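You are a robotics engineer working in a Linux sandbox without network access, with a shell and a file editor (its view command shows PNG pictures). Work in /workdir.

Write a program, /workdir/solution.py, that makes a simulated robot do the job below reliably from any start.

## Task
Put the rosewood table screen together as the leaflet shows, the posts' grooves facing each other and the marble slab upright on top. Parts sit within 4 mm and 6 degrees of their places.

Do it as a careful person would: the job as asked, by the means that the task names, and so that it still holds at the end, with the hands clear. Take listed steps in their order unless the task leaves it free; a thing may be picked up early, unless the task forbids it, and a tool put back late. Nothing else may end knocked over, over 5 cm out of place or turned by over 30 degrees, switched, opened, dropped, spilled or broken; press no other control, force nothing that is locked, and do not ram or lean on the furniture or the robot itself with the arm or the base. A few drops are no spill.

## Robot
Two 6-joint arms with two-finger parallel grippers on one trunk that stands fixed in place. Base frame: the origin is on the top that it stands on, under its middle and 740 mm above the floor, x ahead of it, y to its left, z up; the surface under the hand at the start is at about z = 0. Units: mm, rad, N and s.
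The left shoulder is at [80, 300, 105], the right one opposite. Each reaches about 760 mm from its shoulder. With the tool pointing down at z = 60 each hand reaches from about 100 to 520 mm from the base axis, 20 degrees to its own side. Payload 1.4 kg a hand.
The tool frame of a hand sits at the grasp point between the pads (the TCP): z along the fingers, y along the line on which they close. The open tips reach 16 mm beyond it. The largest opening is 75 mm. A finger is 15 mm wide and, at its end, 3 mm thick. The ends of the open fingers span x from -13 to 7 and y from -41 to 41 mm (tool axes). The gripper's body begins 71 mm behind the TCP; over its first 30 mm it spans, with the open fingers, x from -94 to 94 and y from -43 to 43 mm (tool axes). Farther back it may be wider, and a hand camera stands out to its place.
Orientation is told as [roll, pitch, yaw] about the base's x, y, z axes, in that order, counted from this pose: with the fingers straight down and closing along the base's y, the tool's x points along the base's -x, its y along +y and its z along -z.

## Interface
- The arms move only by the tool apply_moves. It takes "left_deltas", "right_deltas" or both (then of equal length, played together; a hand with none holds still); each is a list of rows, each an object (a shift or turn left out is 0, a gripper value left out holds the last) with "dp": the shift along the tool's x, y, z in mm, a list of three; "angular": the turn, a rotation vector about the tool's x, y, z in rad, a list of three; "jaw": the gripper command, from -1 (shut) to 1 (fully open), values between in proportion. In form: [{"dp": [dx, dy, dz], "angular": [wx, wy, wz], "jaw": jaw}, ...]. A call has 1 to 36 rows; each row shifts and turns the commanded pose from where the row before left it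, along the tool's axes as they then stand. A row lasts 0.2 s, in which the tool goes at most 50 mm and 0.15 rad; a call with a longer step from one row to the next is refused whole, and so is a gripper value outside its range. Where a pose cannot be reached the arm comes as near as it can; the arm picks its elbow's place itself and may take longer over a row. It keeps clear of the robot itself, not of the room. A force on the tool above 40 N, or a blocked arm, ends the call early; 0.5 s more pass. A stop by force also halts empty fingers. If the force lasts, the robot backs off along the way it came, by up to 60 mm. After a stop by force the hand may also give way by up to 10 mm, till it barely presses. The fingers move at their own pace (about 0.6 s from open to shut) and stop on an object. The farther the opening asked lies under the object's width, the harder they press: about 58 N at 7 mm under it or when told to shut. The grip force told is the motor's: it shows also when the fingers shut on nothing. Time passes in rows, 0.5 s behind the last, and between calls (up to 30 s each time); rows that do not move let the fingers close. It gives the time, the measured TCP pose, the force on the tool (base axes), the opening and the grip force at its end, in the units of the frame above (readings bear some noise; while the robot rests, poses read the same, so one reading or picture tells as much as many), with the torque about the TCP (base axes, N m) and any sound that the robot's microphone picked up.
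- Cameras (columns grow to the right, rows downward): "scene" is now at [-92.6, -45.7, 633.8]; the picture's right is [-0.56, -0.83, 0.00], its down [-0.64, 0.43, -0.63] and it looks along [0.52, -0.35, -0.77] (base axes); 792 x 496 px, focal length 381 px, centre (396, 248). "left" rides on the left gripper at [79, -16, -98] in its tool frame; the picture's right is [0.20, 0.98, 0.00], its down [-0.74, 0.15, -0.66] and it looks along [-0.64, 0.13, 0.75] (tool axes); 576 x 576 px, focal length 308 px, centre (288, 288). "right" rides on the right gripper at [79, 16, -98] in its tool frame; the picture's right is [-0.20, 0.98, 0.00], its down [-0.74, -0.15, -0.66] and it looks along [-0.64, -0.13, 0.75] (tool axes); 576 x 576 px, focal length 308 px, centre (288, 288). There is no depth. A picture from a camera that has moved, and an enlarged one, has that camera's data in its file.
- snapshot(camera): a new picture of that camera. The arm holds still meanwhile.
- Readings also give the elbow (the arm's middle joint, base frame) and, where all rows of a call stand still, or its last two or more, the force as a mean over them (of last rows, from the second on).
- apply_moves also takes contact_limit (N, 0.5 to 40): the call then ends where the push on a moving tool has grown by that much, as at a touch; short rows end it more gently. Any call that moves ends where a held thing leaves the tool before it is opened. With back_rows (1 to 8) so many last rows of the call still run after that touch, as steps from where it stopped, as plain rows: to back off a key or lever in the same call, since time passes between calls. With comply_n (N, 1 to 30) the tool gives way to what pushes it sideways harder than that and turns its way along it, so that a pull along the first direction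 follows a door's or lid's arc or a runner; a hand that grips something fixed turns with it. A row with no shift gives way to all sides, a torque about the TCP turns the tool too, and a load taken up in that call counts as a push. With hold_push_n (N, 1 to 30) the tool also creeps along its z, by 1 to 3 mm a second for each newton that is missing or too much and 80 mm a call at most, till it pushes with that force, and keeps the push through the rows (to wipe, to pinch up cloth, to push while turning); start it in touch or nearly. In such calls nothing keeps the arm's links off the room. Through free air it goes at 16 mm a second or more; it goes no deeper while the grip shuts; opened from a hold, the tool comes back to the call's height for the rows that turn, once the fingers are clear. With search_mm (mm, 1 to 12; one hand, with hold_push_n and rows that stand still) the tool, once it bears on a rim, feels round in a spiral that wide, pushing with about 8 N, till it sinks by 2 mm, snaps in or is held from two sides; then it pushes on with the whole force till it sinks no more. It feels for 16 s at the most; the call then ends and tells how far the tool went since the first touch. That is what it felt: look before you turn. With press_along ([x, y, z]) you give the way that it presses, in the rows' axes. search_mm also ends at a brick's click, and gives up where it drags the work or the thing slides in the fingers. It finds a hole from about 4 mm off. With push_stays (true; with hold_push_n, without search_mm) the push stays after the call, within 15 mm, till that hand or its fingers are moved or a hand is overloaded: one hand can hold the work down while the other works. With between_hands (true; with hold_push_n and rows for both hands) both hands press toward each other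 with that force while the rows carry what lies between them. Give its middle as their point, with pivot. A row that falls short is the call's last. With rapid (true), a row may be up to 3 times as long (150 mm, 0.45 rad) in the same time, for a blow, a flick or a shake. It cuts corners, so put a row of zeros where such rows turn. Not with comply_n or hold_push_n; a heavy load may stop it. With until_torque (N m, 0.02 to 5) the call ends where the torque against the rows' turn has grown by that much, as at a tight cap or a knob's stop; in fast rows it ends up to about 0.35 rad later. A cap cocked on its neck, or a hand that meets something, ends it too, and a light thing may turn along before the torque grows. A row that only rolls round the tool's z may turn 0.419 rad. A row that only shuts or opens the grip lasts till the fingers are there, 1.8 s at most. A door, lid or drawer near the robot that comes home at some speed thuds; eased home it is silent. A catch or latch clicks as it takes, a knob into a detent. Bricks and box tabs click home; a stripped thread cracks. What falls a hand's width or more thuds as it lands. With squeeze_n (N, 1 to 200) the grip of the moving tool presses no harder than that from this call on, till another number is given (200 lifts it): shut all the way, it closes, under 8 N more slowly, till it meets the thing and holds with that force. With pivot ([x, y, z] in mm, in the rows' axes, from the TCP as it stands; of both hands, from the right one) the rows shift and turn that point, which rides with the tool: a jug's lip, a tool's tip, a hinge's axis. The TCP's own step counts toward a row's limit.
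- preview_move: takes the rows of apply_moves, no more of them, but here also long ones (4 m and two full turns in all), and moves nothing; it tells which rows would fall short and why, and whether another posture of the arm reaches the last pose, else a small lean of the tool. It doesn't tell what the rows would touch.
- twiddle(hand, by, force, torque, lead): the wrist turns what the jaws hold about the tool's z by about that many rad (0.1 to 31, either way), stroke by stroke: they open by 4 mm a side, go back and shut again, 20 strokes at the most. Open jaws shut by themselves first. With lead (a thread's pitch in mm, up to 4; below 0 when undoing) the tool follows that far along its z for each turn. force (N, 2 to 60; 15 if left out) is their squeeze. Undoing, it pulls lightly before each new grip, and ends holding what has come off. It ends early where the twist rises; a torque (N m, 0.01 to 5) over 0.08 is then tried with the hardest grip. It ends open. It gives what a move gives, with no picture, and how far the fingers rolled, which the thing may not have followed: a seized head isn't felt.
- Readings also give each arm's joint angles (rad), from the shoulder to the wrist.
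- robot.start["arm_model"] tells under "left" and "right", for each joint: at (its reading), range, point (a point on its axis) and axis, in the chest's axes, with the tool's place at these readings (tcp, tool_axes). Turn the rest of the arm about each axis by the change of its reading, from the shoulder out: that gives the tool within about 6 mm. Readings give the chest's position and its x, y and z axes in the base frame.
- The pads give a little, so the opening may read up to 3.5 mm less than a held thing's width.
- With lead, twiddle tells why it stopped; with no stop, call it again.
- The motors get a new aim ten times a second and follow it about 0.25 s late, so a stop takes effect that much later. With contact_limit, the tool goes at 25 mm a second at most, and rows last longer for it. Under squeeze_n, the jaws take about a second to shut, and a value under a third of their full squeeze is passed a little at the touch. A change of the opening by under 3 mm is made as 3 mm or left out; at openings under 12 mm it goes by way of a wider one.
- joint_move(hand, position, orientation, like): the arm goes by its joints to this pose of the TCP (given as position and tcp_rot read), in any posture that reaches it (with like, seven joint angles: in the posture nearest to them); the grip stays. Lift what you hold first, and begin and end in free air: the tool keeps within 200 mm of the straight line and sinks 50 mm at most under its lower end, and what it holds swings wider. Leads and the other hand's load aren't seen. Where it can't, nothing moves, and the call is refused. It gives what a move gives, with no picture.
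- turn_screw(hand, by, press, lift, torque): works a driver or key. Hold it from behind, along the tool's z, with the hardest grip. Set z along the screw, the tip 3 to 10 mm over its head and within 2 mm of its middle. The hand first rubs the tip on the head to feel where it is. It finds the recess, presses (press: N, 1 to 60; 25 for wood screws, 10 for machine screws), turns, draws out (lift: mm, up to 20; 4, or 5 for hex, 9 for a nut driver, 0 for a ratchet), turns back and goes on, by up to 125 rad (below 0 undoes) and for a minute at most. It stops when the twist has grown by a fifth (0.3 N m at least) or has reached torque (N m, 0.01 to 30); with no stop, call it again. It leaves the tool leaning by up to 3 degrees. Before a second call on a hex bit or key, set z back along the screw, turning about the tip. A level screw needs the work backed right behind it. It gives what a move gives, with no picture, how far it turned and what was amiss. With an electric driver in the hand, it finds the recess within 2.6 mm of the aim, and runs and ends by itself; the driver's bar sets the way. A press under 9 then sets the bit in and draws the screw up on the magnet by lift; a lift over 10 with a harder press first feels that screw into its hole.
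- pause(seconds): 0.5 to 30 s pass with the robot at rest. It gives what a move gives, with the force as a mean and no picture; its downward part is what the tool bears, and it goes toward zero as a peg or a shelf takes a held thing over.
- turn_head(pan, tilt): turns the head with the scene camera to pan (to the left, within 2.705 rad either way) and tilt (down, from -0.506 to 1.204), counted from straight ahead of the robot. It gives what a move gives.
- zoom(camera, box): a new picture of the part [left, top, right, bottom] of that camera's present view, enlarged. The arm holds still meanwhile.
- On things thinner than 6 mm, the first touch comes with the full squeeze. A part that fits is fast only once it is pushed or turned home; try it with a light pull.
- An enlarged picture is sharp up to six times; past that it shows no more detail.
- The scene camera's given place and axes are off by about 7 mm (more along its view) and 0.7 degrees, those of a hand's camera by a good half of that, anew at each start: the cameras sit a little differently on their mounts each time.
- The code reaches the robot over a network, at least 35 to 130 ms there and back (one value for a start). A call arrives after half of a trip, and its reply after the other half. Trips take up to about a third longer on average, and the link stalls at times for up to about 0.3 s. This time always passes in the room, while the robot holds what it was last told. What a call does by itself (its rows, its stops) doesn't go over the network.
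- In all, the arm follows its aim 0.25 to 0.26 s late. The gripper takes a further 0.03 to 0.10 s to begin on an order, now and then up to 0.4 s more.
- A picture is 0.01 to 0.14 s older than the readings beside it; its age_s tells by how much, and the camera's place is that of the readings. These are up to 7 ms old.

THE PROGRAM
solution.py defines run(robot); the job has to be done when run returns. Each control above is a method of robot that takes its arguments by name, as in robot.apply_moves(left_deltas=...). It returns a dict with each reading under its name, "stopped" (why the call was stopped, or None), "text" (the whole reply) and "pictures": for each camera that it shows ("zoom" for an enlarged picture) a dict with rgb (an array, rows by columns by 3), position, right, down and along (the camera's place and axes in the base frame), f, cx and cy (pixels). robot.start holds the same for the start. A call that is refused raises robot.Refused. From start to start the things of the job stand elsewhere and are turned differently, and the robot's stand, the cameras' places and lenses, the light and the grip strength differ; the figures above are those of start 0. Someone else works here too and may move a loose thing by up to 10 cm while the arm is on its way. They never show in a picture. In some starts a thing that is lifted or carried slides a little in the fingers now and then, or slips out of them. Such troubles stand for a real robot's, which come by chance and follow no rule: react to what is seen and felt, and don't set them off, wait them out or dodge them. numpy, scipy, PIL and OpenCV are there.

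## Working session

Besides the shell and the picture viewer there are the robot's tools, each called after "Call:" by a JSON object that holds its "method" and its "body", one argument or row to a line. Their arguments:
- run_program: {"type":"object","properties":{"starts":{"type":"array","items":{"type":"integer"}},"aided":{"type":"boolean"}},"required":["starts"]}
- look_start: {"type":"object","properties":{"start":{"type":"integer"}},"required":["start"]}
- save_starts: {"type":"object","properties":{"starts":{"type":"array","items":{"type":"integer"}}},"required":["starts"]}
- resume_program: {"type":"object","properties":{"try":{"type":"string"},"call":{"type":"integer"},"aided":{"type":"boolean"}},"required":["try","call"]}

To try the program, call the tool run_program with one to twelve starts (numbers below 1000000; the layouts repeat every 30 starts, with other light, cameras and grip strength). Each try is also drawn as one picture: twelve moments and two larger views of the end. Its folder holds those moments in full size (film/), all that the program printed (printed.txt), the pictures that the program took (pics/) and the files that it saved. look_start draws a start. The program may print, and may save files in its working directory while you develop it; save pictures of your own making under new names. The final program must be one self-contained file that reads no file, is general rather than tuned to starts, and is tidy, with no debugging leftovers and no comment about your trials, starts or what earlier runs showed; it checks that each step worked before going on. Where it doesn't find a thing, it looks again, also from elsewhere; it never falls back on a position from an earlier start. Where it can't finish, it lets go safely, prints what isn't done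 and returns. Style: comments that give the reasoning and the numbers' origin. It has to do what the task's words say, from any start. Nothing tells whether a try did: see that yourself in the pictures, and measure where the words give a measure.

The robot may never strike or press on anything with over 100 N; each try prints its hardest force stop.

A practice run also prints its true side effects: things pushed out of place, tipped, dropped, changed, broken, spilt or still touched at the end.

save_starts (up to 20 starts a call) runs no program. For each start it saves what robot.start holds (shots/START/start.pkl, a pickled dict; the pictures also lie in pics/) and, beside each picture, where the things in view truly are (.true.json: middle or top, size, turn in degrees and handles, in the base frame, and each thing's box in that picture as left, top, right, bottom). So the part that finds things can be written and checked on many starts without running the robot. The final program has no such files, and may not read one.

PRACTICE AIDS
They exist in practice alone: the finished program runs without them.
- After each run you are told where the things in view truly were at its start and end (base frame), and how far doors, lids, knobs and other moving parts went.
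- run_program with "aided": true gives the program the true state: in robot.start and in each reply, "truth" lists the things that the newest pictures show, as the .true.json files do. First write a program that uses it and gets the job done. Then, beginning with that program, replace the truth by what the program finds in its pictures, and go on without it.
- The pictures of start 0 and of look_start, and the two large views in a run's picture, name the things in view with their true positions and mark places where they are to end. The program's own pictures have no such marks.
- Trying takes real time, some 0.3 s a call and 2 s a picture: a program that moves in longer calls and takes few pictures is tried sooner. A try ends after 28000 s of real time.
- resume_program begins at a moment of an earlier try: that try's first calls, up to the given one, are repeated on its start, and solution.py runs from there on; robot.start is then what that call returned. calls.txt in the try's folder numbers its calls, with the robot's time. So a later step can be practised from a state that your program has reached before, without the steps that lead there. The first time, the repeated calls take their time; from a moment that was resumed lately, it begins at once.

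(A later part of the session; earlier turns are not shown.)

```bash
cd /workdir; ls runs/056_start157 | head -20; ls runs/056_start157 | wc -l; cat dev/lg; cat dev/dbg.py; cat dev/build.py
```

```text
calls.txt
film
film.png
log.txt
obs.pkl
ov.pkl
pics
printed.txt
solution.py
state_1004.pkl
state_1031.pkl
state_1058.pkl
state_1085.pkl
state_1115.pkl
state_1144.pkl
state_1171.pkl
state_1199.pkl
state_1248.pkl
state_1280.pkl
state_1308.pkl
45
#!/bin/bash
# lg RUN_START FROM TO [extra grep -v]
f=$(ls -d /workdir/runs/0*$1/log.txt | head -1)
grep -v -E "swing|\]   at |ways|learn miss${4:+|$4}" $f | awk -F'[][]' -v a=$2 -v b=$3 '$2+0>=a && $2+0<=b' | cut -c1-160 | sed -E 's/ +/ /g; s/\[ /[/g'

# ======================= development appendix =======================
import pickle as _pk, time as _tm, traceback as _tb, base64 as _b64, zlib as _zl, sys as _sys
np.set_printoptions(precision=1, suppress=True, linewidth=220)
_LOG = open('log.txt', 'w'); _S = dict(calls=0, n=0, t0=_tm.time(), truth=None, t=0, pics=0)
OPT = dict(overlay=True, maxsteps=99)
def L(*a): print(f"[{_S['calls']}]", *a, file=_LOG, flush=True)
_print = print
def P(*a): _print(*a, flush=True); L('##', *a)
def print(*a, **k): _print(*a, **k) if k else P(f"c{_S['calls']}", *a)
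def tw(T): return untwist(T) * [1, 1, 1, 1 / DEG, 1 / DEG, 1 / DEG]
class _Robot:
    def __init__(s, r): s.r = r; s.start = r.start; s.Refused = r.Refused
    def __getattr__(s, n):
        f = getattr(s.r, n)
        def g(**k):
            _S['calls'] += 1; r = f(**k); _S['t'] = r.get('t', _S['t'])
            if n in ('zoom', 'snapshot'): _S['pics'] += 1
            if r.get('truth'): _S['truth'] = r['truth']
            if 'short by' in r.get('text', ''): P('SHORT', _S['calls'], [l[:200] for l in r['text'].split('\n') if 'short by' in l][:1])
            if r.get('stopped'): L('## STOP', n, r['stopped'])
            _S['last'] = r if 'right_ft_force' in r else _S.get('last')
            for key in r:
                if 'sound' in key and r[key]: P('SOUND', r[key])
            return r
        return g
def _overlay(view, members, pose, others, text, size=400):
    edges, _ = visible_edges(view, members, pose, others)
    px = view.project(apply(pose, edges.points)); im = (255 * (view.rgb / 255) ** 0.7).astype(np.uint8)
    if len(px): lo = px.min(0) - 25; hi = px.max(0) + 25; c = (lo + hi) / 2; h = max(hi - lo) / 2
    else: c = view.size / 2; h = max(view.size) / 2
    s = size / (2 * h); M = np.array([[s, 0, size / 2 - s * c[0]], [0, s, size / 2 - s * c[1]]])
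    im = cv2.warpAffine(im, M, (size, size), flags=cv2.INTER_CUBIC)
    for p, w in zip(px, edges.weights):
        q = M @ [*p, 1]; cv2.circle(im, (int(round(q[0])), int(round(q[1]))), 0, (0, 255, 0) if w == 1 else (0, 255, 255), 1)
    cv2.putText(im, text, (3, 12), 0, 0.42, (255, 255, 0), 1)
    return im
_OV = []
def _wrap(cls, name):
    def deco(f):
        o = getattr(cls, name); setattr(cls, name, lambda s, *a, **k: f(o, s, *a, **k))
    return deco
@_wrap(Eyes, 'fit')
def _(o, s, view, name, *a, **k):
    f = o(s, view, name, *a, **k); _S.setdefault('fits', []).append((name, f, s.belief.relative(view.camera, name)[0], s.model(view, name))); return f
def _report(view, res, taken=None):
    fits = _S.pop('fits', []); good = [x for x in fits if x[1]]
    if not good: return
    name, f, exp, (mem, oth) = max(good, key=lambda x: x[1].support if res == 'id' or str(res).startswith('risen') else 2 * (x[1] is taken) + (x is fits[0]))
    txt = f"{len(_OV)} c{_S['calls']} {view.camera[0]} {name} {res}{'-MOVED' if taken else ''} " + '/'.join(f'{x[1].support:.2f}' for x in good) + f' sh{f.shown:.2f}'
    L('  fit', txt, 'f', round(view.focal), tw(inverse(exp) @ f.pose))
    _OV.append(cv2.imencode('.jpg', _overlay(view, mem, f.pose, oth, txt)[..., ::-1], [1, 90])[1])
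@_wrap(Eyes, 'recognise')
def _(o, s, view, name, *a, **k):
    _S.pop('fits', None); _S['taken'] = None; r = o(s, view, name, *a, **k); _report(view, r, _S['taken']); return r
_outdoes = outdoes
def outdoes(view, a, b):
    r = _outdoes(view, a, b)
    if r: _S['taken'] = a
    return r
_slide_of = slide_of
def slide_of(*a):
    r = _slide_of(*a)
    if r: L('## slab slid', r)
    return r
@_wrap(Job, 'progress')
def _(o, s):
    r = o(s)
    if s.belief.parent.get('slab') == 'stand' and _S.get('prog') != _S['calls']:
        _S['prog'] = _S['calls']; L('## offsets', *[f"{n}{(s.belief.local[n] @ [*shape_of(n).centre, 1] - SEATS[k] @ [*shape_of(n).centre, 1])[:3]}" for k, n in r[0].items() if kind_of(n) in ('post', 'slab')])
    return r
@_wrap(Eyes, 'credit')
def _(o, s, view, name, fit):
    r = o(s, view, name, fit); L(f'    credit {name} support {fit.support:.2f} match {_S["match"]:.2f} size {fit.edges.weights.sum():.0f} -> {r:.0f}'); return r
_colour_match = colour_match
def colour_match(*a):
    _S['match'] = _colour_match(*a); return _S['match']
@_wrap(Eyes, 'view')
def _(o, s, *a, **k):
    _S['view'] = o(s, *a, **k); return _S['view']
@_wrap(Eyes, 'identify')
def _(o, s, *a, **k):
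    _S.pop('fits', None); r = o(s, *a, **k); _report(_S['view'], 'id'); return r
_OBS = []
@_wrap(Belief, 'observe')
def _(o, s, observer, name, measured, information):
    if observer: _OBS.append(dict(call=_S['calls'], observer=observer, name=name, measured=measured, information=information, parent=s.parent[name], local=s.local[name], cam=s.local[observer],
                     head=s.local.get('head'), joints=dict(s.joints), lag=dict(s.lag), load=dict(s.load)))
    return o(s, observer, name, measured, information)
@_wrap(Arm, 'learn')
def _(o, s, goal, *a):
    L('    learn miss', s.miss(goal), 'lead', s.lead * 1000); return o(s, goal, *a)
@_wrap(Job, 'rub')
def _(o, s, arm, hand, point, hop, radius):
    m = arm.miss(hand, point); r = o(s, arm, hand, point, hop, radius); L('## rub', np.abs(radius).max().round(1), m, '->', arm.miss(hand, point)); _S['seq'][-1] += '*'; return r
@_wrap(Arm, 'line')
def _(o, s, goals, *a, **k):
    r = o(s, goals, *a, **k); g = np.reshape(goals, (-1, 4, 4))[-1]
    L('   line to', g[:3, 3], 'miss', s.miss(g), 'F', np.array(_S['last'][s.side + '_ft_force']), 'w', round(s.opening(), 1)); return r
@_wrap(Arm, 'settle')
def _(o, s, goal, back, tol, point=(0, 0, 0)):
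    r = o(s, goal, back, tol, point); L('   settled', s.miss(goal, point), 'rot', tw(inverse(s.pose()) @ goal)[3:], 'F', np.array(_S['last'][s.side + '_ft_force'])); return r
@_wrap(Arm, 'swing')
def _(o, s, q):
    r = o(s, q); q = q[-1]; L('   swing', s.side, q.round(2).tolist(), 'err mrad', (q - s.joints()) * 1000); return r
@_wrap(Arm, 'set_opening')
def _(o, s, w):
    r = o(s, w); L('   jaw', w, '->', s.opening()); return r
def _desc(m):
    h = m.goal @ m.grasp.pose
    return f"{m.name}:{m.side[0]} -> {m.seat or (m.goal[:2, 3].round().tolist(), round(np.degrees(np.arctan2(m.goal[1, 0], m.goal[0, 0]))))} tilt {np.degrees(np.arccos(min(1,-h[2, 2]))):.0f} drop {m.drop}"
@_wrap(Planner, 'next_move')
def _(o, s, *a, **k):
    t = _tm.time(); m = o(s, *a, **k)
    L(f"## c{_S['calls']} {_tm.time() - _S['t0']:.0f}s plan({_tm.time() - t:.0f}s)", m and _desc(m)); m and L('ways', m.ways); _S.setdefault('seq', []).append(m and m.name[0] + m.name[-1] + m.side[0] + ('' if m.seat else '>')); return m
@_wrap(Job, 'take_stock')
def _(o, s):
    if s.troubles > OPT.get('maxtroubles', 4): raise SystemError('max troubles')
    L('## take stock'); return o(s)
@_wrap(Job, 'way_down')
def _(o, s, name, spot):
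    r = o(s, name, spot)
    if spot.parent == 'stand' and kind_of(name) in BARS: L('   tops', *[(s.belief.local[p] @ [4, 0, 125, 1])[:2] for p in s.posts()])
    return r
@_wrap(Eyes, 'has_risen')
def _(o, s, cam, name):
    _S.pop('fits', None); r = o(s, cam, name); _report(_S['view'], f'risen{r}'); return r
@_wrap(Job, 'step')
def _(o, s):
    _S['n'] += 1
    if _S['n'] > OPT['maxsteps'] or s.troubles > OPT.get('maxtroubles', 4): raise SystemError('max steps')
    _save(s, f"state_{_S['calls']}.pkl")
    for n, T in s.belief.scene().items(): L('  at', n, (T @ [*shape_of(n).centre, 1])[:3], 'rel', tw(s.belief.local[n]))
    return o(s)
class _Pk(_pk.Pickler):
    def persistent_id(s, o):
        if isinstance(o, _Robot): return 'robot'
        if isinstance(o, np.ndarray) and o.ndim == 3 and o.size > 300000: return 'img'
        if isinstance(o, type) and o.__name__ in globals() and globals()[o.__name__] is o and o.__module__ == Job.__module__: return 'cls' + o.__name__
def _dump(o):
    if isinstance(o, _Robot): return ('@robot',)
    if isinstance(o, Belief) and _S.get('inb'): return ('@belief',)
    if type(o).__name__ in ('Job', 'Belief', 'Arm', 'Eyes', 'View', 'Room'):
        return ('@obj', type(o).__name__, {k: [] if k == 'failed' else _dump(v) for k, v in vars(o).items() if k not in ('rgb', 'channels', 'robot', 'belief', 'arms', 'nominal')})
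    if isinstance(o, dict): return {k: _dump(v) if k != 'failed' else [] for k, v in o.items()}
    return o
def _load(o):
    if isinstance(o, tuple) and o and isinstance(o[0], str) and o[0] == '@obj':
        x = object.__new__(globals()[o[1]]); x.__dict__.update({k: _load(v) for k, v in o[2].items()}); return x
    if isinstance(o, dict): return {k: _load(v) for k, v in o.items()}
    return o
def _save(job, path):
    try: _pk.dump(dict(job=_dump(job), belief=_dump(job.belief), arms=_dump(job.arms), calls=_S['calls']), open(path, 'wb'))
    except Exception as e: P('save failed', repr(e))
def _restore(d, robot, job=None):
    d = _load(d); j = d['job']
    if job is not None: job.__dict__.update(vars(j)); j = job
    j.belief = d['belief']; j.arms = d['arms']; _S['calls'] = d['calls']
    for x in (j.eyes, *j.arms.values()): x.robot = robot; x.belief = j.belief
    j.eyes.__dict__.setdefault('mirages', np.zeros((0, 3))); j.eyes.arms = j.arms; j.robot = robot; j.room.belief = j.belief
    for k, a in j.arms.items():
        a.nominal = NOMINAL[k]
        if not hasattr(a, 'goal'): a.goal = a.nominal.joints(a.aim); a.heading = np.zeros(6); a.lead = np.zeros(6)
        if np.isscalar(j.belief.load[k]): j.belief.load[k] = NO_LOAD
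    return j
STATE = None
_run = run
def run(robot):
    R = _Robot(robot)
    globals().update({k: v for k, v in OPT.items() if k.isupper()})
    if STATE:
        d = _pk.loads(_zl.decompress(_b64.b64decode(STATE)))
        Job.__init__ = lambda s, r: _restore(d, r, s) and None
        Job.wake = lambda s: None
        if not OPT.get('stock'):
            _w, _t = Job.withdraw, Job.take_stock
            def _once(s): Job.withdraw, Job.take_stock = _w, _t
            Job.withdraw = lambda s: None; Job.take_stock = _once
    try: _run(R)
    except Exception as e: P('EXC', repr(e)); L(_tb.format_exc()); isinstance(e, (Trouble, SystemError)) or print(''.join(_tb.format_tb(e.__traceback__)[-2:])[-400:])
    _pk.dump(_OV, open('ov.pkl', 'wb')); _pk.dump(_OBS, open('obs.pkl', 'wb'))
    P(*_S.get('seq', [])); P(f"end calls {_S['calls']} pics {_S['pics']} real {_tm.time() - _S['t0']:.0f}s sim {_S['t']:.0f}s")
import glob,sys,base64,zlib
src=''.join(open(f).read() for f in sorted(glob.glob('/workdir/src/[a-z]_*.py'))).rstrip()+'\n'
open('/workdir/dev/core.py','w').write(src)
if len(sys.argv)>1:
    extra=''
    for f in sys.argv[1:]:
        if f.endswith('.py'): extra+='\n'+open('/workdir/dev/'+f).read()
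        elif f.endswith('.pkl'): extra+='\nSTATE=%r\n'%base64.b64encode(zlib.compress(open(f,'rb').read())).decode()
        elif '=' in f: extra+='\nOPT.update(%s)\n'%f
    open('/workdir/solution.py','w').write(src+extra)
```

```bash
cd /workdir; head -c 5000 runs/056_start157/printed.txt; echo; grep -E "plan\(|LEAN" runs/056_start157/log.txt | cut -c1-150 | head -90
```

```text
c829 Trouble: the bracket3 is not where it was.
TOPPLED r tip [ 8. 30.] dir 24 cam -1 pressed [-0.1  0.6 -0.1  2. ] eased [-0.2  0.2  0.7 -0.3  2.1] open [-0.7  0.5  0.8 -0.3  2. ]
c1227 Trouble: the bracket3 is not where it was.
EXC SystemError('max steps')
b3l> (plan) b4l> (plan) b4r (plan) b3r> (plan) b3r> (plan) b3r> (plan) b3r> (plan)
end calls 1489 pics 309 real 1553s sim 1978s

[420] ## c420 418s plan(1s) bracket3:l -> ([100.0, -70.0], -165) tilt 10 drop 0
[454] LEAN l tip [ 4. 30.] dir 10 cam 1 pressed [ 0.7  1.6 -0.2  2.1] eased [ 0.8  0.   2.1 -0.2  2.2] open [ 0.5  0.1  2.1 -0.2  2.2] after [ 0.3  0.
[482] LEAN l tip [ 8. 30.] dir 42 cam -1 pressed [ 2.6  0.  -0.1  1.6] eased [ 4.1  1.5  0.5 -0.1  1.3] open [4.4 1.8 0.6 0.  1.3] after [3.3 3.2 0.2]
[516] LEAN r tip [ 8. 50.] dir -10 cam 1 pressed [-0.2 -0.   0.1  2.1] eased [-0.1  0.4  0.1  0.3  2.1] open [-0.5  0.5  0.2  0.4  2.3] after [-1.4  0
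[543] LEAN r tip [ 6. 42.] dir -0 cam 1 pressed [-0.1  0.3 -0.1  2.2] eased [ 0.5 -0.1  0.8 -0.   2.4] open [ 0.6 -0.1  0.9 -0.1  2.3] after [-0.6  0.
[570] LEAN r tip [ 6. 42.] dir 10 cam 1 pressed [-0.2  0.4 -0.1  2.3] eased [ 0.1 -0.6  0.7  0.   2.1] open [ 0.5 -0.4  0.5  0.2  2.4] after [-0.9  0.
[599] LEAN r tip [ 8. 30.] dir 12 cam -1 pressed [ 0.5  0.3 -0.1  2.1] eased [0.1 0.7 0.6 0.1 2.3] open [-0.4  0.8  0.3  0.1  2.3] after [-2.4 -0.5  0
[628] LEAN r tip [12. 50.] dir 8 cam -1 pressed [-0.2  0.1  0.1  2. ] eased [0.5 1.2 0.5 0.1 2.1] open [0.6 1.2 0.4 0.1 2. ] after [-1.6  0.3  0.2]
[655] LEAN r tip [ 8. 20.] dir 12 cam -1 pressed [-0.   0.6 -0.2  1.8] eased [-0.3 -0.9  1.  -0.2  1.7] open [-0.  -0.7  1.3 -0.2  1.7] after [-1.1 -1
[683] LEAN r tip [ 8. 30.] dir 34 cam -1 pressed [ 0.2  0.6 -0.   2. ] eased [-0.2  0.5  0.9  0.   2. ] open [-0.4  1.3  0.8  0.1  2.1] after [-1.4  0
[711] LEAN r tip [ 8. 20.] dir 34 cam -1 pressed [ 1.9  0.2 -0.1  1.6] eased [ 2.1 -1.9  0.7 -0.2  1.5] open [ 2.3 -1.2  0.5 -0.2  1.6] after [ 1.3 -1
[738] LEAN r tip [ 8. 20.] dir 24 cam -1 pressed [ 0.6  0.6 -0.   2.2] eased [ 0.9 -0.6  0.8  0.   2.3] open [ 0.9 -0.6  0.9  0.   2.3] after [-1.2 -0
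[765] LEAN r tip [ 8. 30.] dir 12 cam -1 pressed [-0.3  0.2 -0.1  2. ] eased [-1.   0.1  1.  -0.4  2.1] open [-1.1 -0.1  1.  -0.3  2.1] after [-2.8 -0
[794] LEAN r tip [ 8. 30.] dir 48 cam -1 pressed [ 2.3  0.4 -0.1  1.8] eased [ 3.  -3.4  0.6 -0.2  1.8] open [ 3.6 -2.7  0.2 -0.2  2. ] after [ 2.1 -3
[822] LEAN r tip [ 8. 40.] dir 34 cam -1 pressed [-1.5  0.2  0.1  2. ] eased [-1.   0.6  0.5  0.1  2. ] open [-1.8  1.6  0.6  0.4  1.9] after [5.5 3.8
[846] ## c846 863s plan(1s) bracket4:l -> ([100.0, -40.0], -150) tilt 10 drop 0
[876] LEAN l tip [ 8. 50.] dir 10 cam 1 pressed [-0.3 -0.   0.   2.2] eased [-0.6 -1.   0.3  0.   2.3] open [-0.9 -0.8  0.3  0.   2.2] after [-3.1 -0.
[876] ## c876 899s plan(0s) bracket4:r -> bracket3 tilt 0 drop 0
[911] ## c911 945s plan(5s) bracket3:r -> ([226.0, -377.0], -168) tilt 20 drop 0
[944] LEAN r tip [ 7. 28.] dir 110 cam 1 pressed [-2.2  0.2  0.2  2.1] eased [-2.8  1.2  0.5  0.4  2.2] open [-2.6  1.1  0.5  0.4  2.2] after [-0.   1
[944] ## c944 982s plan(1s) bracket3:r -> ([280.0, -370.0], 45) tilt 55 drop 0
[974] LEAN r tip [ 8. 20.] dir 55 cam -1 pressed [ 0.4  0.2 -0.2  1.8] eased [ 0.6 -0.8  0.6 -0.2  1.8] open [ 0.6 -0.8  0.6 -0.2  1.8] after [-0.6 -1
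[1004] LEAN r tip [ 8. 40.] dir -10 cam -1 pressed [0.7 0.6 0.1 1.9] eased [ 1.1 -1.3  0.7  0.   2.1] open [ 1.6 -1.3  0.9  0.1  2.1] after [-0.3 -1.1
[1031] LEAN r tip [ 8. 30.] dir 12 cam -1 pressed [-0.1  0.6  0.   2.1] eased [-0.5  0.7  0.9  0.1  2.2] open [-0.5  0.5  0.9 -0.1  2.3] after [-1.2 -
[1058] LEAN r tip [ 8. 20.] dir 12 cam -1 pressed [ 0.3  0.3 -0.1  2.1] eased [-1.7 -0.5  0.6 -0.1  2.4] open [-1.6 -0.2  1.1 -0.1  2.4] after [-2.4 -
[1085] LEAN r tip [ 8. 30.] dir 24 cam -1 pressed [0.4 0.  0.1 2.2] eased [0.7 0.2 0.4 0.1 2.3] open [0.8 0.1 0.3 0.1 2.3] after [-1.1 -0.9 -0.5]
[1115] LEAN r tip [ 8. 40.] dir 24 cam -1 pressed [ 0.5  0.2 -0.2  2.2] eased [ 0.   0.6  0.5 -0.1  2.5] open [-0.   0.4  0.7 -0.2  2.4] after [-2.4 -
[1144] LEAN r tip [ 8. 30.] dir 34 cam -1 pressed [1.  0.3 0.1 2.1] eased [1.2 0.4 0.2 0.1 2.1] open [ 1.3 -0.2  0.6  0.   2.1] after [-0.5 -0.7 -0.6]
[1171] LEAN r tip [ 8. 30.] dir 48 cam -1 pressed [ 0.4  0.4 -0.2  2.1] eased [ 0.4 -0.7  0.1 -0.   2.2] open [ 0.7 -0.5  0.7  0.1  2.1] after [-0.5 -
[1199] LEAN r tip [ 8. 40.] dir 12 cam -1 pressed [-0.7  0.4  0.1  2. ] eased [-1.1 -0.4  0.5  0.   2.1] open [-1.3 -0.2  0.3  0.   2. ] after [-0.5 -
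[1248] ## c1248 1302s plan(6s) bracket3:r -> ([226.0, -377.0], -168) tilt 20 drop 0
[1280] LEAN r tip [ 7. 28.] dir 110 cam 1 pressed [-2.8  0.5  0.1  1.9] eased [-2.9 -1.3  1.3  0.2  2. ] open [-4.  -0.7  1.3  0.5  2. ] after [-0.1 -
[1280] ## c1280 1339s plan(1s) bracket3:r -> ([280.0, -370.0], 45) tilt 55 drop 0
[1308] LEAN r tip [ 8. 20.] dir 55 cam -1 pressed [-0.   0.2 -0.1  1.7] eased [-0.5  0.5  0.2  0.   1.3] open [ 0.1  0.2  0.5 -0.   1.3] after [0.  0.
[1340] LEAN r tip [ 8. 20.] dir 42 cam -1 pressed [ 0.3 -0.2 -0.2  1.9] eased [-0.4 -2.5 -0.3 -0.1  1.8] open [-0.5 -2.6 -0.3 -0.1  1.8] after [-0.9 -
[1371] LEAN r tip [ 8. 30.] dir 42 cam -1 pressed [ 1.7  0.2 -0.3  1.6] eased [ 2.3 -2.2  0.6 -0.1  1.4] open [ 2.8 -1.7  0.8 -0.2  1.4] after [ 0.5 -
[1401] LEAN r tip [ 8. 30.] dir 34 cam -1 pressed [-1.2  0.7 -0.1  2.2] eased [-1.9 -0.4  0.6 -0.1  2.3] open [-2.2 -0.3  0.6 -0.1  2.3] after [-1.2 -
[1429] LEAN r tip [12. 50.] dir 22 cam -1 pressed [ 0.3 -0.   0.1  2. ] eased [-0.3  0.1 -0.1  0.1  2.1] open [-0.5  0.1 -0.1  0.1  2.2] after [-1.6 -
[1456] LEAN r tip [ 8. 30.] dir 0 cam -1 pressed [0.8 0.5 0.2 1.9] eased [-0.3 -1.3  0.7  0.1  2.3] open [-0.2 -1.1  0.8  0.1  2.1] after [-0.8 -1.8 -
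[1489] LEAN r tip [12. 50.] dir 15 cam -1 pressed [0.8 0.4 0.3 1.9] eased [0.6 1.7 0.5 0.3 1.9] open [0.6 1.7 0.5 0.3 1.9] after [ 0.1  0.9 -0.3]
```

```bash
cd /workdir; cat dev/xlean.py; awk '/jaw/ {last=prev} /line to/ {prev=$0} /LEAN|TOPPLED/ {print substr($0,1,45), substr(last,1,60)}' runs/056_start157/log.txt | sed -E 's/ +/ /g'
```

```text
# --- experiment: stand a bracket on the table again and again, and log its lean at the release
_R = np.random.default_rng(5)
@_wrap(Planner, 'next_move')
def _(o, s, *a):
    name = OPT['what']
    if _S['n'] == 1 or s.toppled(name) or s.scene[name][2, 3] > 17: 
        m = o(s, *a); _S['seq'].append('(plan)'); return m
    for _ in range(8):
        poses = s.room.spots(30) @ RESTS['bracket'][0]
        poses = poses[s.is_free(name, poses, 55.0)]; poses = poses[_R.permutation(len(poses))[:300]]
        keys = list(s.picks(name)); keep = [keys[i] for i in _R.permutation(len(keys))[:3]]
        all_ = s.known_picks[name, frozenset()]; s.known_picks[name, frozenset()] = {k: all_[k] for k in keep}
        m = s.lay(name, poses, np.linalg.norm(poses[:, :2, 3] - [150, -60], axis=1) / 60)[1]
        s.known_picks[name, frozenset()] = all_
        if m: return m
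@_wrap(Job, 'let_go')
def _(o, s, move, spot):
    if spot.parent is not None: return o(s, move, spot)
    arm = s.arms[move.side]; held = s.belief.local[move.name].copy(); so = arm.set_opening
    lean = lambda: tw(inverse(spot.pose) @ arm.pose() @ held)
    a = lean(); g = move.grasp.pose
    def opening(w):
        b = lean(); so(w); c = lean()
        _S['lean'] = f"{move.side[0]} tip {(g @ [-3.5, 0, 17, 1])[[0, 2]].round()} dir {np.degrees(np.arctan2(g[0, 2], -g[2, 2])):.0f} cam {np.sign(g[0, 0]):.0f} pressed {a[[0, 2, 3, 4]]} eased {b[[0, 1, 2, 3, 4]]} open {c[[0, 1, 2, 3, 4]]}"
    arm.set_opening = opening
    try: r = o(s, move, spot); L('LEAN', _S['lean'], 'after', tw(inverse(spot.pose) @ s.belief.pose(move.name))[[0, 1, 5]]); return r
    except Trouble: P('TOPPLED', _S['lean']); raise
    finally: del arm.set_opening
[454] LEAN l tip [ 4. 30.] dir 10 cam 1 press [450] line to [ 93.5 -71.4 64.5] miss [ 0.2 0.1 -0.4] F
[482] LEAN l tip [ 8. 30.] dir 42 cam -1 pres [478] line to [100.6 -96.8 52.4] miss [-0.9 1.3 -0.4] F
[516] LEAN r tip [ 8. 50.] dir -10 cam 1 pres [512] line to [ 82.5 -134.6 77.6] miss [ 0.1 0. -0.1
[543] LEAN r tip [ 6. 42.] dir -0 cam 1 press [539] line to [ 89.1 -132.8 72.7] miss [ 0.7 0.3 -0.5
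[570] LEAN r tip [ 6. 42.] dir 10 cam 1 press [566] line to [ 90.8 -129.4 73.1] miss [ 0.1 0.3 -0.3
[599] LEAN r tip [ 8. 30.] dir 12 cam -1 pres [595] line to [ 98.2 -98.3 59.6] miss [ 0.4 0.8 -0.3] F
[628] LEAN r tip [12. 50.] dir 8 cam -1 press [624] line to [ 155.9 -153.8 81.1] miss [ 1.1 -0.3 -0.3
[655] LEAN r tip [ 8. 20.] dir 12 cam -1 pres [651] line to [ 99.7 -97.7 50.5] miss [-0.4 0.2 -0.4] F
[683] LEAN r tip [ 8. 30.] dir 34 cam -1 pres [679] line to [ 100.5 -103. 56.6] miss [-0.6 0.2 -0.3
[711] LEAN r tip [ 8. 20.] dir 34 cam -1 pres [707] line to [ 101.6 -101.9 45.4] miss [-0.4 -0.3 -0.5
[738] LEAN r tip [ 8. 20.] dir 24 cam -1 pres [734] line to [ 100.7 -130. 47.7] miss [ 0.3 -0.3 -0.2
[765] LEAN r tip [ 8. 30.] dir 12 cam -1 pres [761] line to [ 98.5 -98.6 60.3] miss [-0.3 0.6 -0.7] F
[794] LEAN r tip [ 8. 30.] dir 48 cam -1 pres [790] line to [ 102.7 -102.8 52.6] miss [-1.5 -1.7 -0.1
[822] LEAN r tip [ 8. 40.] dir 34 cam -1 pres [818] line to [ 96.5 -129.9 66.3] miss [-0.6 0.1 -0.3
[876] LEAN l tip [ 8. 50.] dir 10 cam 1 press [872] line to [ 91. -44. 80.3] miss [-0.1 -0.2 -0.3] F
[944] LEAN r tip [ 7. 28.] dir 110 cam 1 pres [940] line to [ 222.3 -394.7 25.7] miss [-0.1 0.4 -0.6
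[974] LEAN r tip [ 8. 20.] dir 55 cam -1 pres [970] line to [ 276. -374.8 40.5] miss [-0.1 -0. -0.5
[1004] LEAN r tip [ 8. 40.] dir -10 cam -1 pr [1000] line to [ 110.6 -130.3 72.8] miss [-0.6 0.9 -0.
[1031] LEAN r tip [ 8. 30.] dir 12 cam -1 pre [1027] line to [ 99.3 -98. 60.9] miss [ 0.5 0.4 -0.3] 
[1058] LEAN r tip [ 8. 20.] dir 12 cam -1 pre [1054] line to [ 99.7 -97.4 47.6] miss [-0.6 1.8 -0.3] 
[1085] LEAN r tip [ 8. 30.] dir 24 cam -1 pre [1081] line to [ 99.5 -99.5 57.6] miss [ 0.3 -0.3 -0.3] 
[1115] LEAN r tip [ 8. 40.] dir 24 cam -1 pre [1111] line to [ 160.2 -160.4 66.5] miss [ 0.7 0.6 -0.
[1144] LEAN r tip [ 8. 30.] dir 34 cam -1 pre [1140] line to [ 101. -101.9 54.3] miss [ 0.4 -0. 0.
[1171] LEAN r tip [ 8. 30.] dir 48 cam -1 pre [1167] line to [ 104. -104.5 53.1] miss [0.6 0.2 0.3] 
[1199] LEAN r tip [ 8. 40.] dir 12 cam -1 pre [1195] line to [ 102.7 -130.2 69.5] miss [ 0.3 0.2 -0.
[1227] ## TOPPLED r tip [ 8. 30.] dir 24 cam [1222] line to [ 98.9 -129.3 59. ] miss [-0.1 0.4 -0.
[1280] LEAN r tip [ 7. 28.] dir 110 cam 1 pre [1276] line to [ 220.7 -395.6 27.5] miss [ 1.3 0.5 -0.
[1308] LEAN r tip [ 8. 20.] dir 55 cam -1 pre [1304] line to [ 275.1 -375.5 41.8] miss [ 1.2 -0.3 0.
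[1340] LEAN r tip [ 8. 20.] dir 42 cam -1 pre [1336] line to [ 340.1 -135.7 44.8] miss [-0.5 0.9 0.
[1371] LEAN r tip [ 8. 30.] dir 42 cam -1 pre [1367] line to [ 101.7 -102.8 54.8] miss [-1. -0.8 -0.
[1401] LEAN r tip [ 8. 30.] dir 34 cam -1 pre [1397] line to [ 95.8 -131.1 57.4] miss [0.5 0.5 0. ] 
[1429] LEAN r tip [12. 50.] dir 22 cam -1 pre [1425] line to [ 157.7 -156.1 77.7] miss [-0.2 0.3 0.
[1456] LEAN r tip [ 8. 30.] dir 0 cam -1 pres [1452] line to [ 106.3 -126.6 61. ] miss [ 0.1 1.4 -0.
[1489] LEAN r tip [12. 50.] dir 15 cam -1 pre [1485] line to [ 104.9 -125.5 77.7] miss [ 0.1 0.1 -0.
```

```bash
cd /workdir; cat src/i_eyes.py
```

```text
# ---------------------------------------------------------------------------------------------
# Looking
# ---------------------------------------------------------------------------------------------

# Share of a model's edges that a fit finds: 0.4 to 0.85 if it is true, by the light; at most 0.33
# after a wide search in a wrong place, and under 0.2 on the bare table.
FOUND, STILL_THERE = 0.45, 0.27
LIKELY = {'leaflet': 0.15, 'post': 0.62, 'rail': 0.62}    # colour scores worth a closer look; else 0.5
HEAD_TILT = 0.887      # shows the table from the robot's foot to the leaflet
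THINGS = ('holder', 'leaflet1', 'leaflet2', 'stand', 'post1', 'post2', 'rail', *SLOTS)


def node_of(camera):
    return f'{camera} camera'


def verdict(fit):
    """Whether a thing is there by this fit: True, False, or None if too little of it shows."""
    if fit is None or fit.shown < 0.12 and fit.support < 0.6:
        return None
    return True if fit.support > STILL_THERE else False if fit.shown > 0.3 else None


class Eyes:
    def __init__(self, robot, belief, arms):
        self.robot, self.belief, self.arms = robot, belief, arms
        self.lenses = {camera: View(node_of(camera), picture) for camera, picture in robot.start['pictures'].items()}
        self.mounts = {}
        self.contents = {'holder': SLOTS}    # what stands in the things that are yet to be found
        self.fallen = set()                  # kinds of which a part may lie any way up
        self.last_seen = {}                  # where the thing of each kind was that has gone last
        self.mirages = np.zeros((0, 3))      # middles of things that were not there after all
        # The mounts are off by some 7 mm and 0.7 degrees, the hands' by half of that; most along the view.
        belief.put('head', None, camera_pose(robot.start['pictures']['scene']), spread(0.3, 0.03))
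        belief.put(node_of('scene'), 'head', np.eye(4), spread([4, 4, 8], 0.5))

    def mount(self, side):
        """Learn where a resting hand's camera is said to sit."""
        picture = self.robot.snapshot(camera=side)['pictures'][side]
        self.mounts[side] = inverse(NOMINAL[side].tool(self.belief.joints[side])) @ camera_pose(picture)
        self.belief.put(node_of(side), side, self.mounts[side], spread([2.5, 2.5, 5], 0.3))

    def view(self, camera, window=None):
        if window is None:
            picture = self.robot.snapshot(camera=camera)['pictures'][camera]
        else:
            picture = self.robot.zoom(camera=camera, box=window)['pictures']['zoom']
        if camera in SIDES:
            joints = NOMINAL[camera].joints(camera_pose(picture) @ inverse(self.mounts[camera]))
            if np.isfinite(joints).all():
                self.arms[camera].note_joints(joints, self.belief.opening[camera])
        return View(node_of(camera), picture, window and self.lenses[camera].grey)

    def turn_head(self, pan, tilt=HEAD_TILT):
        self.robot.turn_head(pan=float(pan), tilt=float(tilt))
        picture = self.robot.snapshot(camera='scene')['pictures']['scene']
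        self.belief.put('head', None, camera_pose(picture), spread(0.3, 0.03))
        return View(node_of('scene'), picture)

    def close_up(self, camera, points, margin):
        """An enlarged view of these points of the base frame, with some mm round them."""
        lens = self.lenses[camera]
        seen = apply(inverse(self.belief.pose(lens.camera)), points)
        if camera == 'scene' and not lens.covers(seen, 25).all():
            x, y, z = points.mean(0) - self.belief.pose('head')[:3, 3]
            self.turn_head(np.arctan2(y, x), min(np.arctan2(-z, np.hypot(x, y)), 1.2))
            seen = apply(inverse(self.belief.pose(lens.camera)), points)
        pixels, border = lens.project(seen), margin * lens.focal / np.maximum(seen[:, 2:], 50)
        low, high = np.clip([(pixels - border).min(0), (pixels + border).max(0)], 0, lens.size)
        share = max(((high - low) / lens.size).max(), 1 / 5)
        if share > 0.9:
            return self.view(camera)
        low = np.clip((low + high - share * lens.size) / 2, 0, (1 - share) * lens.size)
        return self.view(camera, np.r_[low, low + share * lens.size].round().tolist())

    def corners(self, names):
        return np.vstack([apply(self.belief.pose(name), shape_of(name).corners) for name in names])

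    def freedoms(self, name):
        """Covariances of how a thing may have moved, when it has: the likely way first."""
        parent, pose = self.belief.parent[name], self.belief.local[name]
        if parent is None:
            slides, into = on_table(name, pose, 10, 6), adjoint(shift(*shape_of(name).centre))
            return [slides] + [0.5 * slides + into @ spread(5, 2.5) @ into.T] * (name == 'panel')    # it may lean
        if parent in SIDES:
            # Between the pads it slides downward, and hardly turns.  Seen edge on, it would fit
            # many a wrong pose if it were given more freedom.
            down = np.r_[unit(self.belief.pose(parent)[2, :3] * [1, 0, 1]), 0, 0, 0]
            slides = spread([0.8, 0.3, 0.8], np.array([0.5, 1.5, 0.5])) + 7 ** 2 * np.outer(down, down)
            return [adjoint(inverse(pose)) @ cov @ adjoint(inverse(pose)).T
                    for cov in (slides, spread([5, 0.3, 5], np.array([0.5, 4, 0.5])))]
        if parent == 'holder':    # its slots are wide enough to lean in
            return [spread([0.7, 0.8, 0.4], np.array([6, 1.5, 1.5])), spread([2, 2, 5], np.array([10, 4, 3]))]
        if name in BARS:    # they can push the posts aside, or bind
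            return [spread([2.5, 1.2, height], np.array([1.2, 0.7, 0.7])) for height in (0.7, 15)]
        splay = [spread(0.3, np.array([0.6, 3.0, 0.5]))] * (kind_of(name) == 'post')
        return [spread([0.6, 0.8, 3], 1.5), *splay, spread([0.6, 0.8, 6], 1.5)]

    def around(self, eye):
        """The bodies other than the camera's own housing."""
        return [(owner, body, pose) for owner, body, pose in self.belief.bodies()
                if not body.holds(apply(inverse(pose), eye[None, :3, 3]), 3.0)[0]]

    def model(self, view, name):
        """The thing with all that stands in it, and whatever may hide them in this view."""
        belief, family = self.belief, self.belief.family(name)
        members = [(shape_of(member), np.eye(4) if member == name else belief.local[member]) for member in family]
        eye = belief.pose(view.camera)
        others = [(body, inverse(eye) @ pose, 8.0 if owner in SIDES and node_of(owner) != view.camera else 1.0)
                  for owner, body, pose in self.around(eye) if owner not in family]
        return members, others

    def fit(self, view, name, slack_cov=0.0):
        members, others = self.model(view, name)
        expected = self.belief.relative(view.camera, name)[0]
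        return fit_model(view, members, expected, self.belief.doubt(view.camera, name) + slack_cov, others)

    def possible(self, view, name, fit):
        """A part cannot be lower than its slot or seat, however well some parallel edge there fits."""
        parent = self.belief.parent[name]
        seats = [pose for seat, pose in PLACES.get(parent, {}).items() if kind_of(seat) == kind_of(name)]
        return not seats or (inverse(self.belief.relative(view.camera, parent)[0]) @ fit.pose - seats[0])[2, 3] > -6

    def recognise(self, view, name):
        """Correct the belief by this view of a thing.  True, False, or None if too little shows."""
        if name == 'slab' and node_of(self.belief.parent[name]) == view.camera:
            if slide := slide_of(view, SHAPES[name], self.belief.relative(view.camera, name)[0]):
                self.belief.local[name] = self.belief.local[name] @ shift(z=-slide)
                self.belief.loosen(name, spread([1, 0.2, 1.5], 0.3))
        freedoms = self.freedoms(name)
        self.belief.loosen(name, 0.04 ** 2 * freedoms[0])
        fit, taken = self.fit(view, name), 0.0
        # The grip tells that a held part is there.  Where it is, the head may judge only if much of it shows.
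        held = self.belief.parent[name] in SIDES
        least, shown = STILL_THERE if held else FOUND, 0.45 if held and view.camera == node_of('scene') else 0.12
        for freedom in freedoms:
            moved = fit and self.fit(view, name, freedom)
            if (moved and moved.shown > shown and moved.support > least and self.possible(view, name, moved)
                    and outdoes(view, moved, fit)):
                fit, taken = moved, freedom
        self.belief.loosen(name, taken)
        if verdict(fit):
            self.belief.observe(view.camera, name, fit.pose, fit.information)
        return verdict(fit)

    def view_of(self, camera, names):
        doubt = max(np.sqrt(self.belief.doubt(node_of(camera), name).diagonal()[:3].max()) for name in names)
        points = self.corners([member for name in names for member in self.belief.family(name)])
        return self.close_up(camera, points, 14 + 2.5 * doubt)

    def look(self, camera, names):
        """Look at the things in one picture; tells for each whether it was there."""
        view = self.view_of(camera, names)
        return {name: self.recognise(view, name) for name in names}

    def has_risen(self, camera, name):
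        """Whether a thing that should lie on the table is seen to have been pulled up."""
        view = self.close_up(camera, self.corners([name]), 40)
        down, up = self.fit(view, name), self.fit(view, name, spread([1.5, 1.5, 15], np.array([3, 3, 1])))
        return bool(down and up and outdoes(view, up, down) and (self.belief.pose(view.camera) @ up.pose)[2, 3] > 7)

    def forget(self, name):
        if self.belief.parent[name] is not None or kind_of(name) == 'bracket':
            self.fallen.add(kind_of(name))
        self.last_seen[kind_of(name)] = self.corners([name]).mean(0) * [1, 1, 0]
        self.contents[name] = {member: self.belief.local[member] for member in self.belief.family(name)[1:]}
        self.belief.drop(name)

    def refute(self, name):
        """Forget a thing that is not where it was believed to be; what was seen there may deceive again."""
        self.mirages = np.vstack([self.mirages, apply(self.belief.pose(name), shape_of(name).centre[None])])
        self.forget(name)

    def on_table(self):
        return [name for name in self.belief.things() if self.belief.parent[name] is None and kind_of(name) != 'leaflet']

    def forget_loose_parts(self):
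        """When the work is stuck, one of them may have been taken for another."""
        for name in self.on_table():
            if kind_of(name) in ORDER:
                self.forget(name)

    def review(self):
        """Look again at all that is known, and forget what has gone."""
        for name in self.on_table():
            view = self.view_of('scene', [name])
            if self.recognise(view, name) is False:
                self.refute(name)
                continue
            # Parts that stand in it are partly hidden: good enough to count them, not to measure them.
            for member in self.belief.family(name)[1:]:
                if verdict(self.fit(view, member)) is False and self.recognise(view, member) is False:
                    self.forget(member)

    def missing(self, kind=None):
        """The things to be looked for; what stands in a missing thing will be found with it."""
        elsewhere = [member for name, members in self.contents.items() if name not in self.belief.parent
                     for member in members]
        return [name for name in THINGS if kind in (None, kind_of(name))
                and name not in self.belief.parent and name not in elsewhere]

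    def lacking(self):
        """A leaflet is only an obstacle, and one that the head cannot see is out of the way."""
        return [name for name in self.missing() if kind_of(name) != 'leaflet']

    def suppose(self, name, parent, pose):
        self.belief.put(name, parent, pose, spread(0.1, 0.1))
        self.belief.loosen(name, self.freedoms(name)[-1])
        for member, place in self.contents.get(name, {}).items():
            self.belief.put(member, name, place, spread([0.7, 0.7, 0.3], 0.8))

    def credit(self, view, name, fit):
        """How strongly edges and colours speak for a fit; 0 if they leave doubt."""
        members, others = self.model(view, name)
        others = [(shape, fit.pose @ place) for shape, place in members[1:]] + [other[:2] for other in others]
        # A true fit matches by 0.7 or more.  A leaflet is printed all over, so there only the edges tell.
        match = 0.85 if kind_of(name) == 'leaflet' else colour_match(view, shape_of(name), fit.pose, others)
        # Colour makes up for the faint edges of dark wood; the light parts look just like their holder.
        colour = 0.4 * (match - 0.7) * (kind_of(name) not in TOPPLING)
        middle = apply(self.belief.pose(view.camera) @ fit.pose, shape_of(name).centre[None])
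        deceived = min((np.linalg.norm(self.mirages - middle, axis=1) < 25).sum(), 3)
        if fit.support + colour < FOUND + 0.04 * deceived or match < 0.6:
            return 0.0
        # The empty slot has the panel's colour and edges like its own, but no carving.
        carving = agreement(view, fit.pose, fit.edges)[fit.edges.carved]
        if name == 'panel' and carving.sum() < 0.35 * carving.size + 4:
            return 0.0
        # Each edge that is found speaks for a model, and each that is missing against it.
        # A post that is taken end for end has nearly as many, but its match is 0.1 lower.
        return (fit.support - STILL_THERE) * fit.edges.weights.sum() + 200 * match

    def identify(self, camera, guesses):
        """Enlarge the place of these guesses (kind, parent, pose) and take the one that fits best.

        Returns the thing's name, or None, and whether it is sure.
        """
        belief = self.belief
        points = [apply(belief.pose(parent) @ pose, SHAPES[kind].corners) for kind, parent, pose in guesses]
        view, trials = self.close_up(camera, np.vstack(points), 30), []
        for kind, parent, pose in guesses:
            for name in self.missing(kind)[:1]:
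                self.suppose(name, parent, pose)
                fit = self.fit(view, name)
                if fit and fit.shown > 0.35 and self.possible(view, name, fit):
                    off = (belief.pose(view.camera) @ fit.pose - belief.pose(name))[:3] @ [*SHAPES[kind].centre, 1]
                    if credit := self.credit(view, name, fit):
                        trials.append((credit, fit, np.linalg.norm(off), name, parent, pose))
                belief.drop(name)
        if not trials:
            return None, False
        _, fit, distance, name, *place = max(trials, key=lambda trial: trial[0])
        self.suppose(name, *place)
        belief.observe(view.camera, name, fit.pose, fit.information)
        # A fit that has come a long way may have stopped short of the truth; for a leaflet that will do.
        sure = distance < 18 or kind_of(name) == 'leaflet'
        if kind_of(name) in ('post', 'rail'):
            sure &= ends_show(view, shape_of(name), fit.pose, [other[:2] for other in self.model(view, name)[1]])
        return name, sure

    def try_usual_places(self, camera, kind):
        """A part that has got away may well be in a slot or seat, and look there like one that lies."""
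        for parent, places in PLACES.items():
            for pose in (pose for seat, pose in places.items() if kind_of(seat) == kind):
                taken = any(gap(pose, self.belief.local[name])[0] < 10 for name in self.belief.family(parent)[1:])
                if parent in self.belief.parent and kind in self.fallen and self.missing(kind) and not taken:
                    poses = pose @ turn(Z, np.arange(4 if kind == 'post' else 1) * 90 * DEG)
                    self.identify(camera, [(kind, parent, turned) for turned in poses])
        if kind == 'panel' and kind in self.fallen and self.missing(kind):
            self.try_carving(camera)

    def try_carving(self, camera):
        """A fallen panel may lie on the holder or lean on anything; its carving tells how."""
        view = self.close_up(camera, self.last_seen['panel'][None], 130)
        poses = [max(self.belief.pose(view.camera) @ pose @ PANEL_TURNS, key=lambda pose: pose[2, Z])
                 for pose in carved_faces(view)]
        if guesses := [('panel', None, pose) for pose in poses if -20 < pose[2] @ [*SHAPES['panel'].centre, 1] < 100]:
            self.identify(camera, guesses)

    def ground_panel(self):
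        """One view leaves the height of a fallen panel in doubt, but it rests on the table or the holder."""
        belief, skin = self.belief, SHAPES['panel'].skin
        for _ in range(3):
            pose = belief.pose('panel')
            over = SHAPES['holder'].holds(apply(inverse(belief.pose('holder')) @ pose, skin) * [1, 1, 0] + 10 * UP, -3.0)
            heights = apply(pose, skin)[:, 2] - HOLDER_TOP * over
            if abs(heights.min()) < 8:
                rate = np.r_[pose[2, :3], np.cross(skin[heights.argmin()], pose[2, :3])]
                belief.observe(None, 'panel', shift(z=-heights.min()) @ pose, np.outer(rate, rate) / 0.5 ** 2)

    def survey(self):
        """Search the whole table with the head's camera."""
        if not self.lacking():
            return
        shots = [(self.turn_head(pan), self.belief.pose('head')) for pan in (0.35, -0.7)]
        for kind in dict.fromkeys(map(kind_of, THINGS)):
            self.try_usual_places('scene', kind)
            for view, head in shots:
                self.comb('scene', view, head @ self.belief.local[view.camera], kind)

    def glance(self, side):
        """Take in all that a hand's camera sees."""
        view = self.view(side)
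        for name in self.on_table():
            self.recognise(view, name)
        for kind in dict.fromkeys(map(kind_of, self.lacking())):
            self.try_usual_places(side, kind)
            self.comb(side, view, self.belief.pose(view.camera), kind)

    def in_sight(self, side, q, points):
        """For each posture, which points the hand's camera would see well."""
        cameras = self.belief.linkage(side).tool(q) @ self.mounts[side]
        rays = points - cameras[:, None, :3, 3]
        seen, distance = rays @ cameras[:, :3, :3], np.linalg.norm(rays, axis=2)
        # The fingers cover the lower half of the picture.
        return (self.lenses[side].covers(seen, 110) & (seen[..., 1] < 0)
                & (distance < 420) & (rays[..., 2] < -0.55 * distance))

    def hidden(self, points):
        """Which of the points the head's camera cannot see."""
        eye = self.belief.pose(node_of('scene'))[:3, 3]
        hidden = np.zeros(len(points), bool)
        for _, body, pose in self.belief.bodies():
            hidden |= body.hides(apply(inverse(pose), eye[None])[0], apply(inverse(pose), points), 5.0)
            hidden &= ~body.holds(apply(inverse(pose), points), 5.0)
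        return hidden

    def comb(self, camera, view, eye, kind):
        """Try the likeliest places for a missing kind of thing in one view."""
        if not self.missing(kind):
            return
        covered = silhouettes(view, eye, [piece[1:] for piece in self.around(eye)], 1)
        found = [place for rest in self.rests(kind) for place in search(view, eye, covered, kind, rest)]
        found = [(score, pose, apply(pose, SHAPES[kind].centre[None])) for score, pose in found
                 if score > LIKELY.get(kind, 0.5)]
        tried = []
        # A thing that has fallen or been moved is seldom over 100 mm from where it was.
        for _, pose, centre in sorted(found, key=lambda place: max(
                np.linalg.norm(place[2] - self.last_seen.get(kind, place[2])) - 100, 0) / 300 - place[0]):
            if not self.missing(kind) or len(tried) > 2:
                break
            taken = any(shape_of(name).holds(apply(inverse(at), centre), 12.0)[0]
                        for name, at in self.belief.scene().items())
            if not taken and all(np.linalg.norm(centre - other) > 15 for other in tried):
                tried.append(centre)
                self.make_sure(camera, kind, pose)

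    def make_sure(self, camera, kind, pose):
        """Identify what lies at a likely place; if that leaves doubt, once more from where the fit ended."""
        for _ in range(2):
            name, sure = self.identify(camera, self.look_alikes(kind, pose))
            if sure or name is None:
                return
            kind, pose = kind_of(name), self.belief.pose(name)
            self.belief.drop(name)

    def rests(self, kind):
        return RESTS.get(kind, [])[:None if kind in self.fallen else 1]

    def look_alikes(self, kind, pose):
        """Guesses that show much the same patch of colour."""
        centre = shift(*(pose @ [*SHAPES[kind].centre, 1])[:2])
        if kind in ('holder', 'stand'):
            return [(kind, None, centre @ end @ inverse(centre) @ pose) for end in BOTH_WAYS]
        if kind not in ('post', 'rail'):
            return [(kind, None, pose)]
        length = pose[:3, Z if kind == 'post' else X]
        lying = centre @ turn(Z, np.arctan2(length[1], length[0]))
        return [('rail', None, lying)] + [('post', None, lying @ end @ rest)
                                          for rest in self.rests('post') for end in BOTH_WAYS]
```

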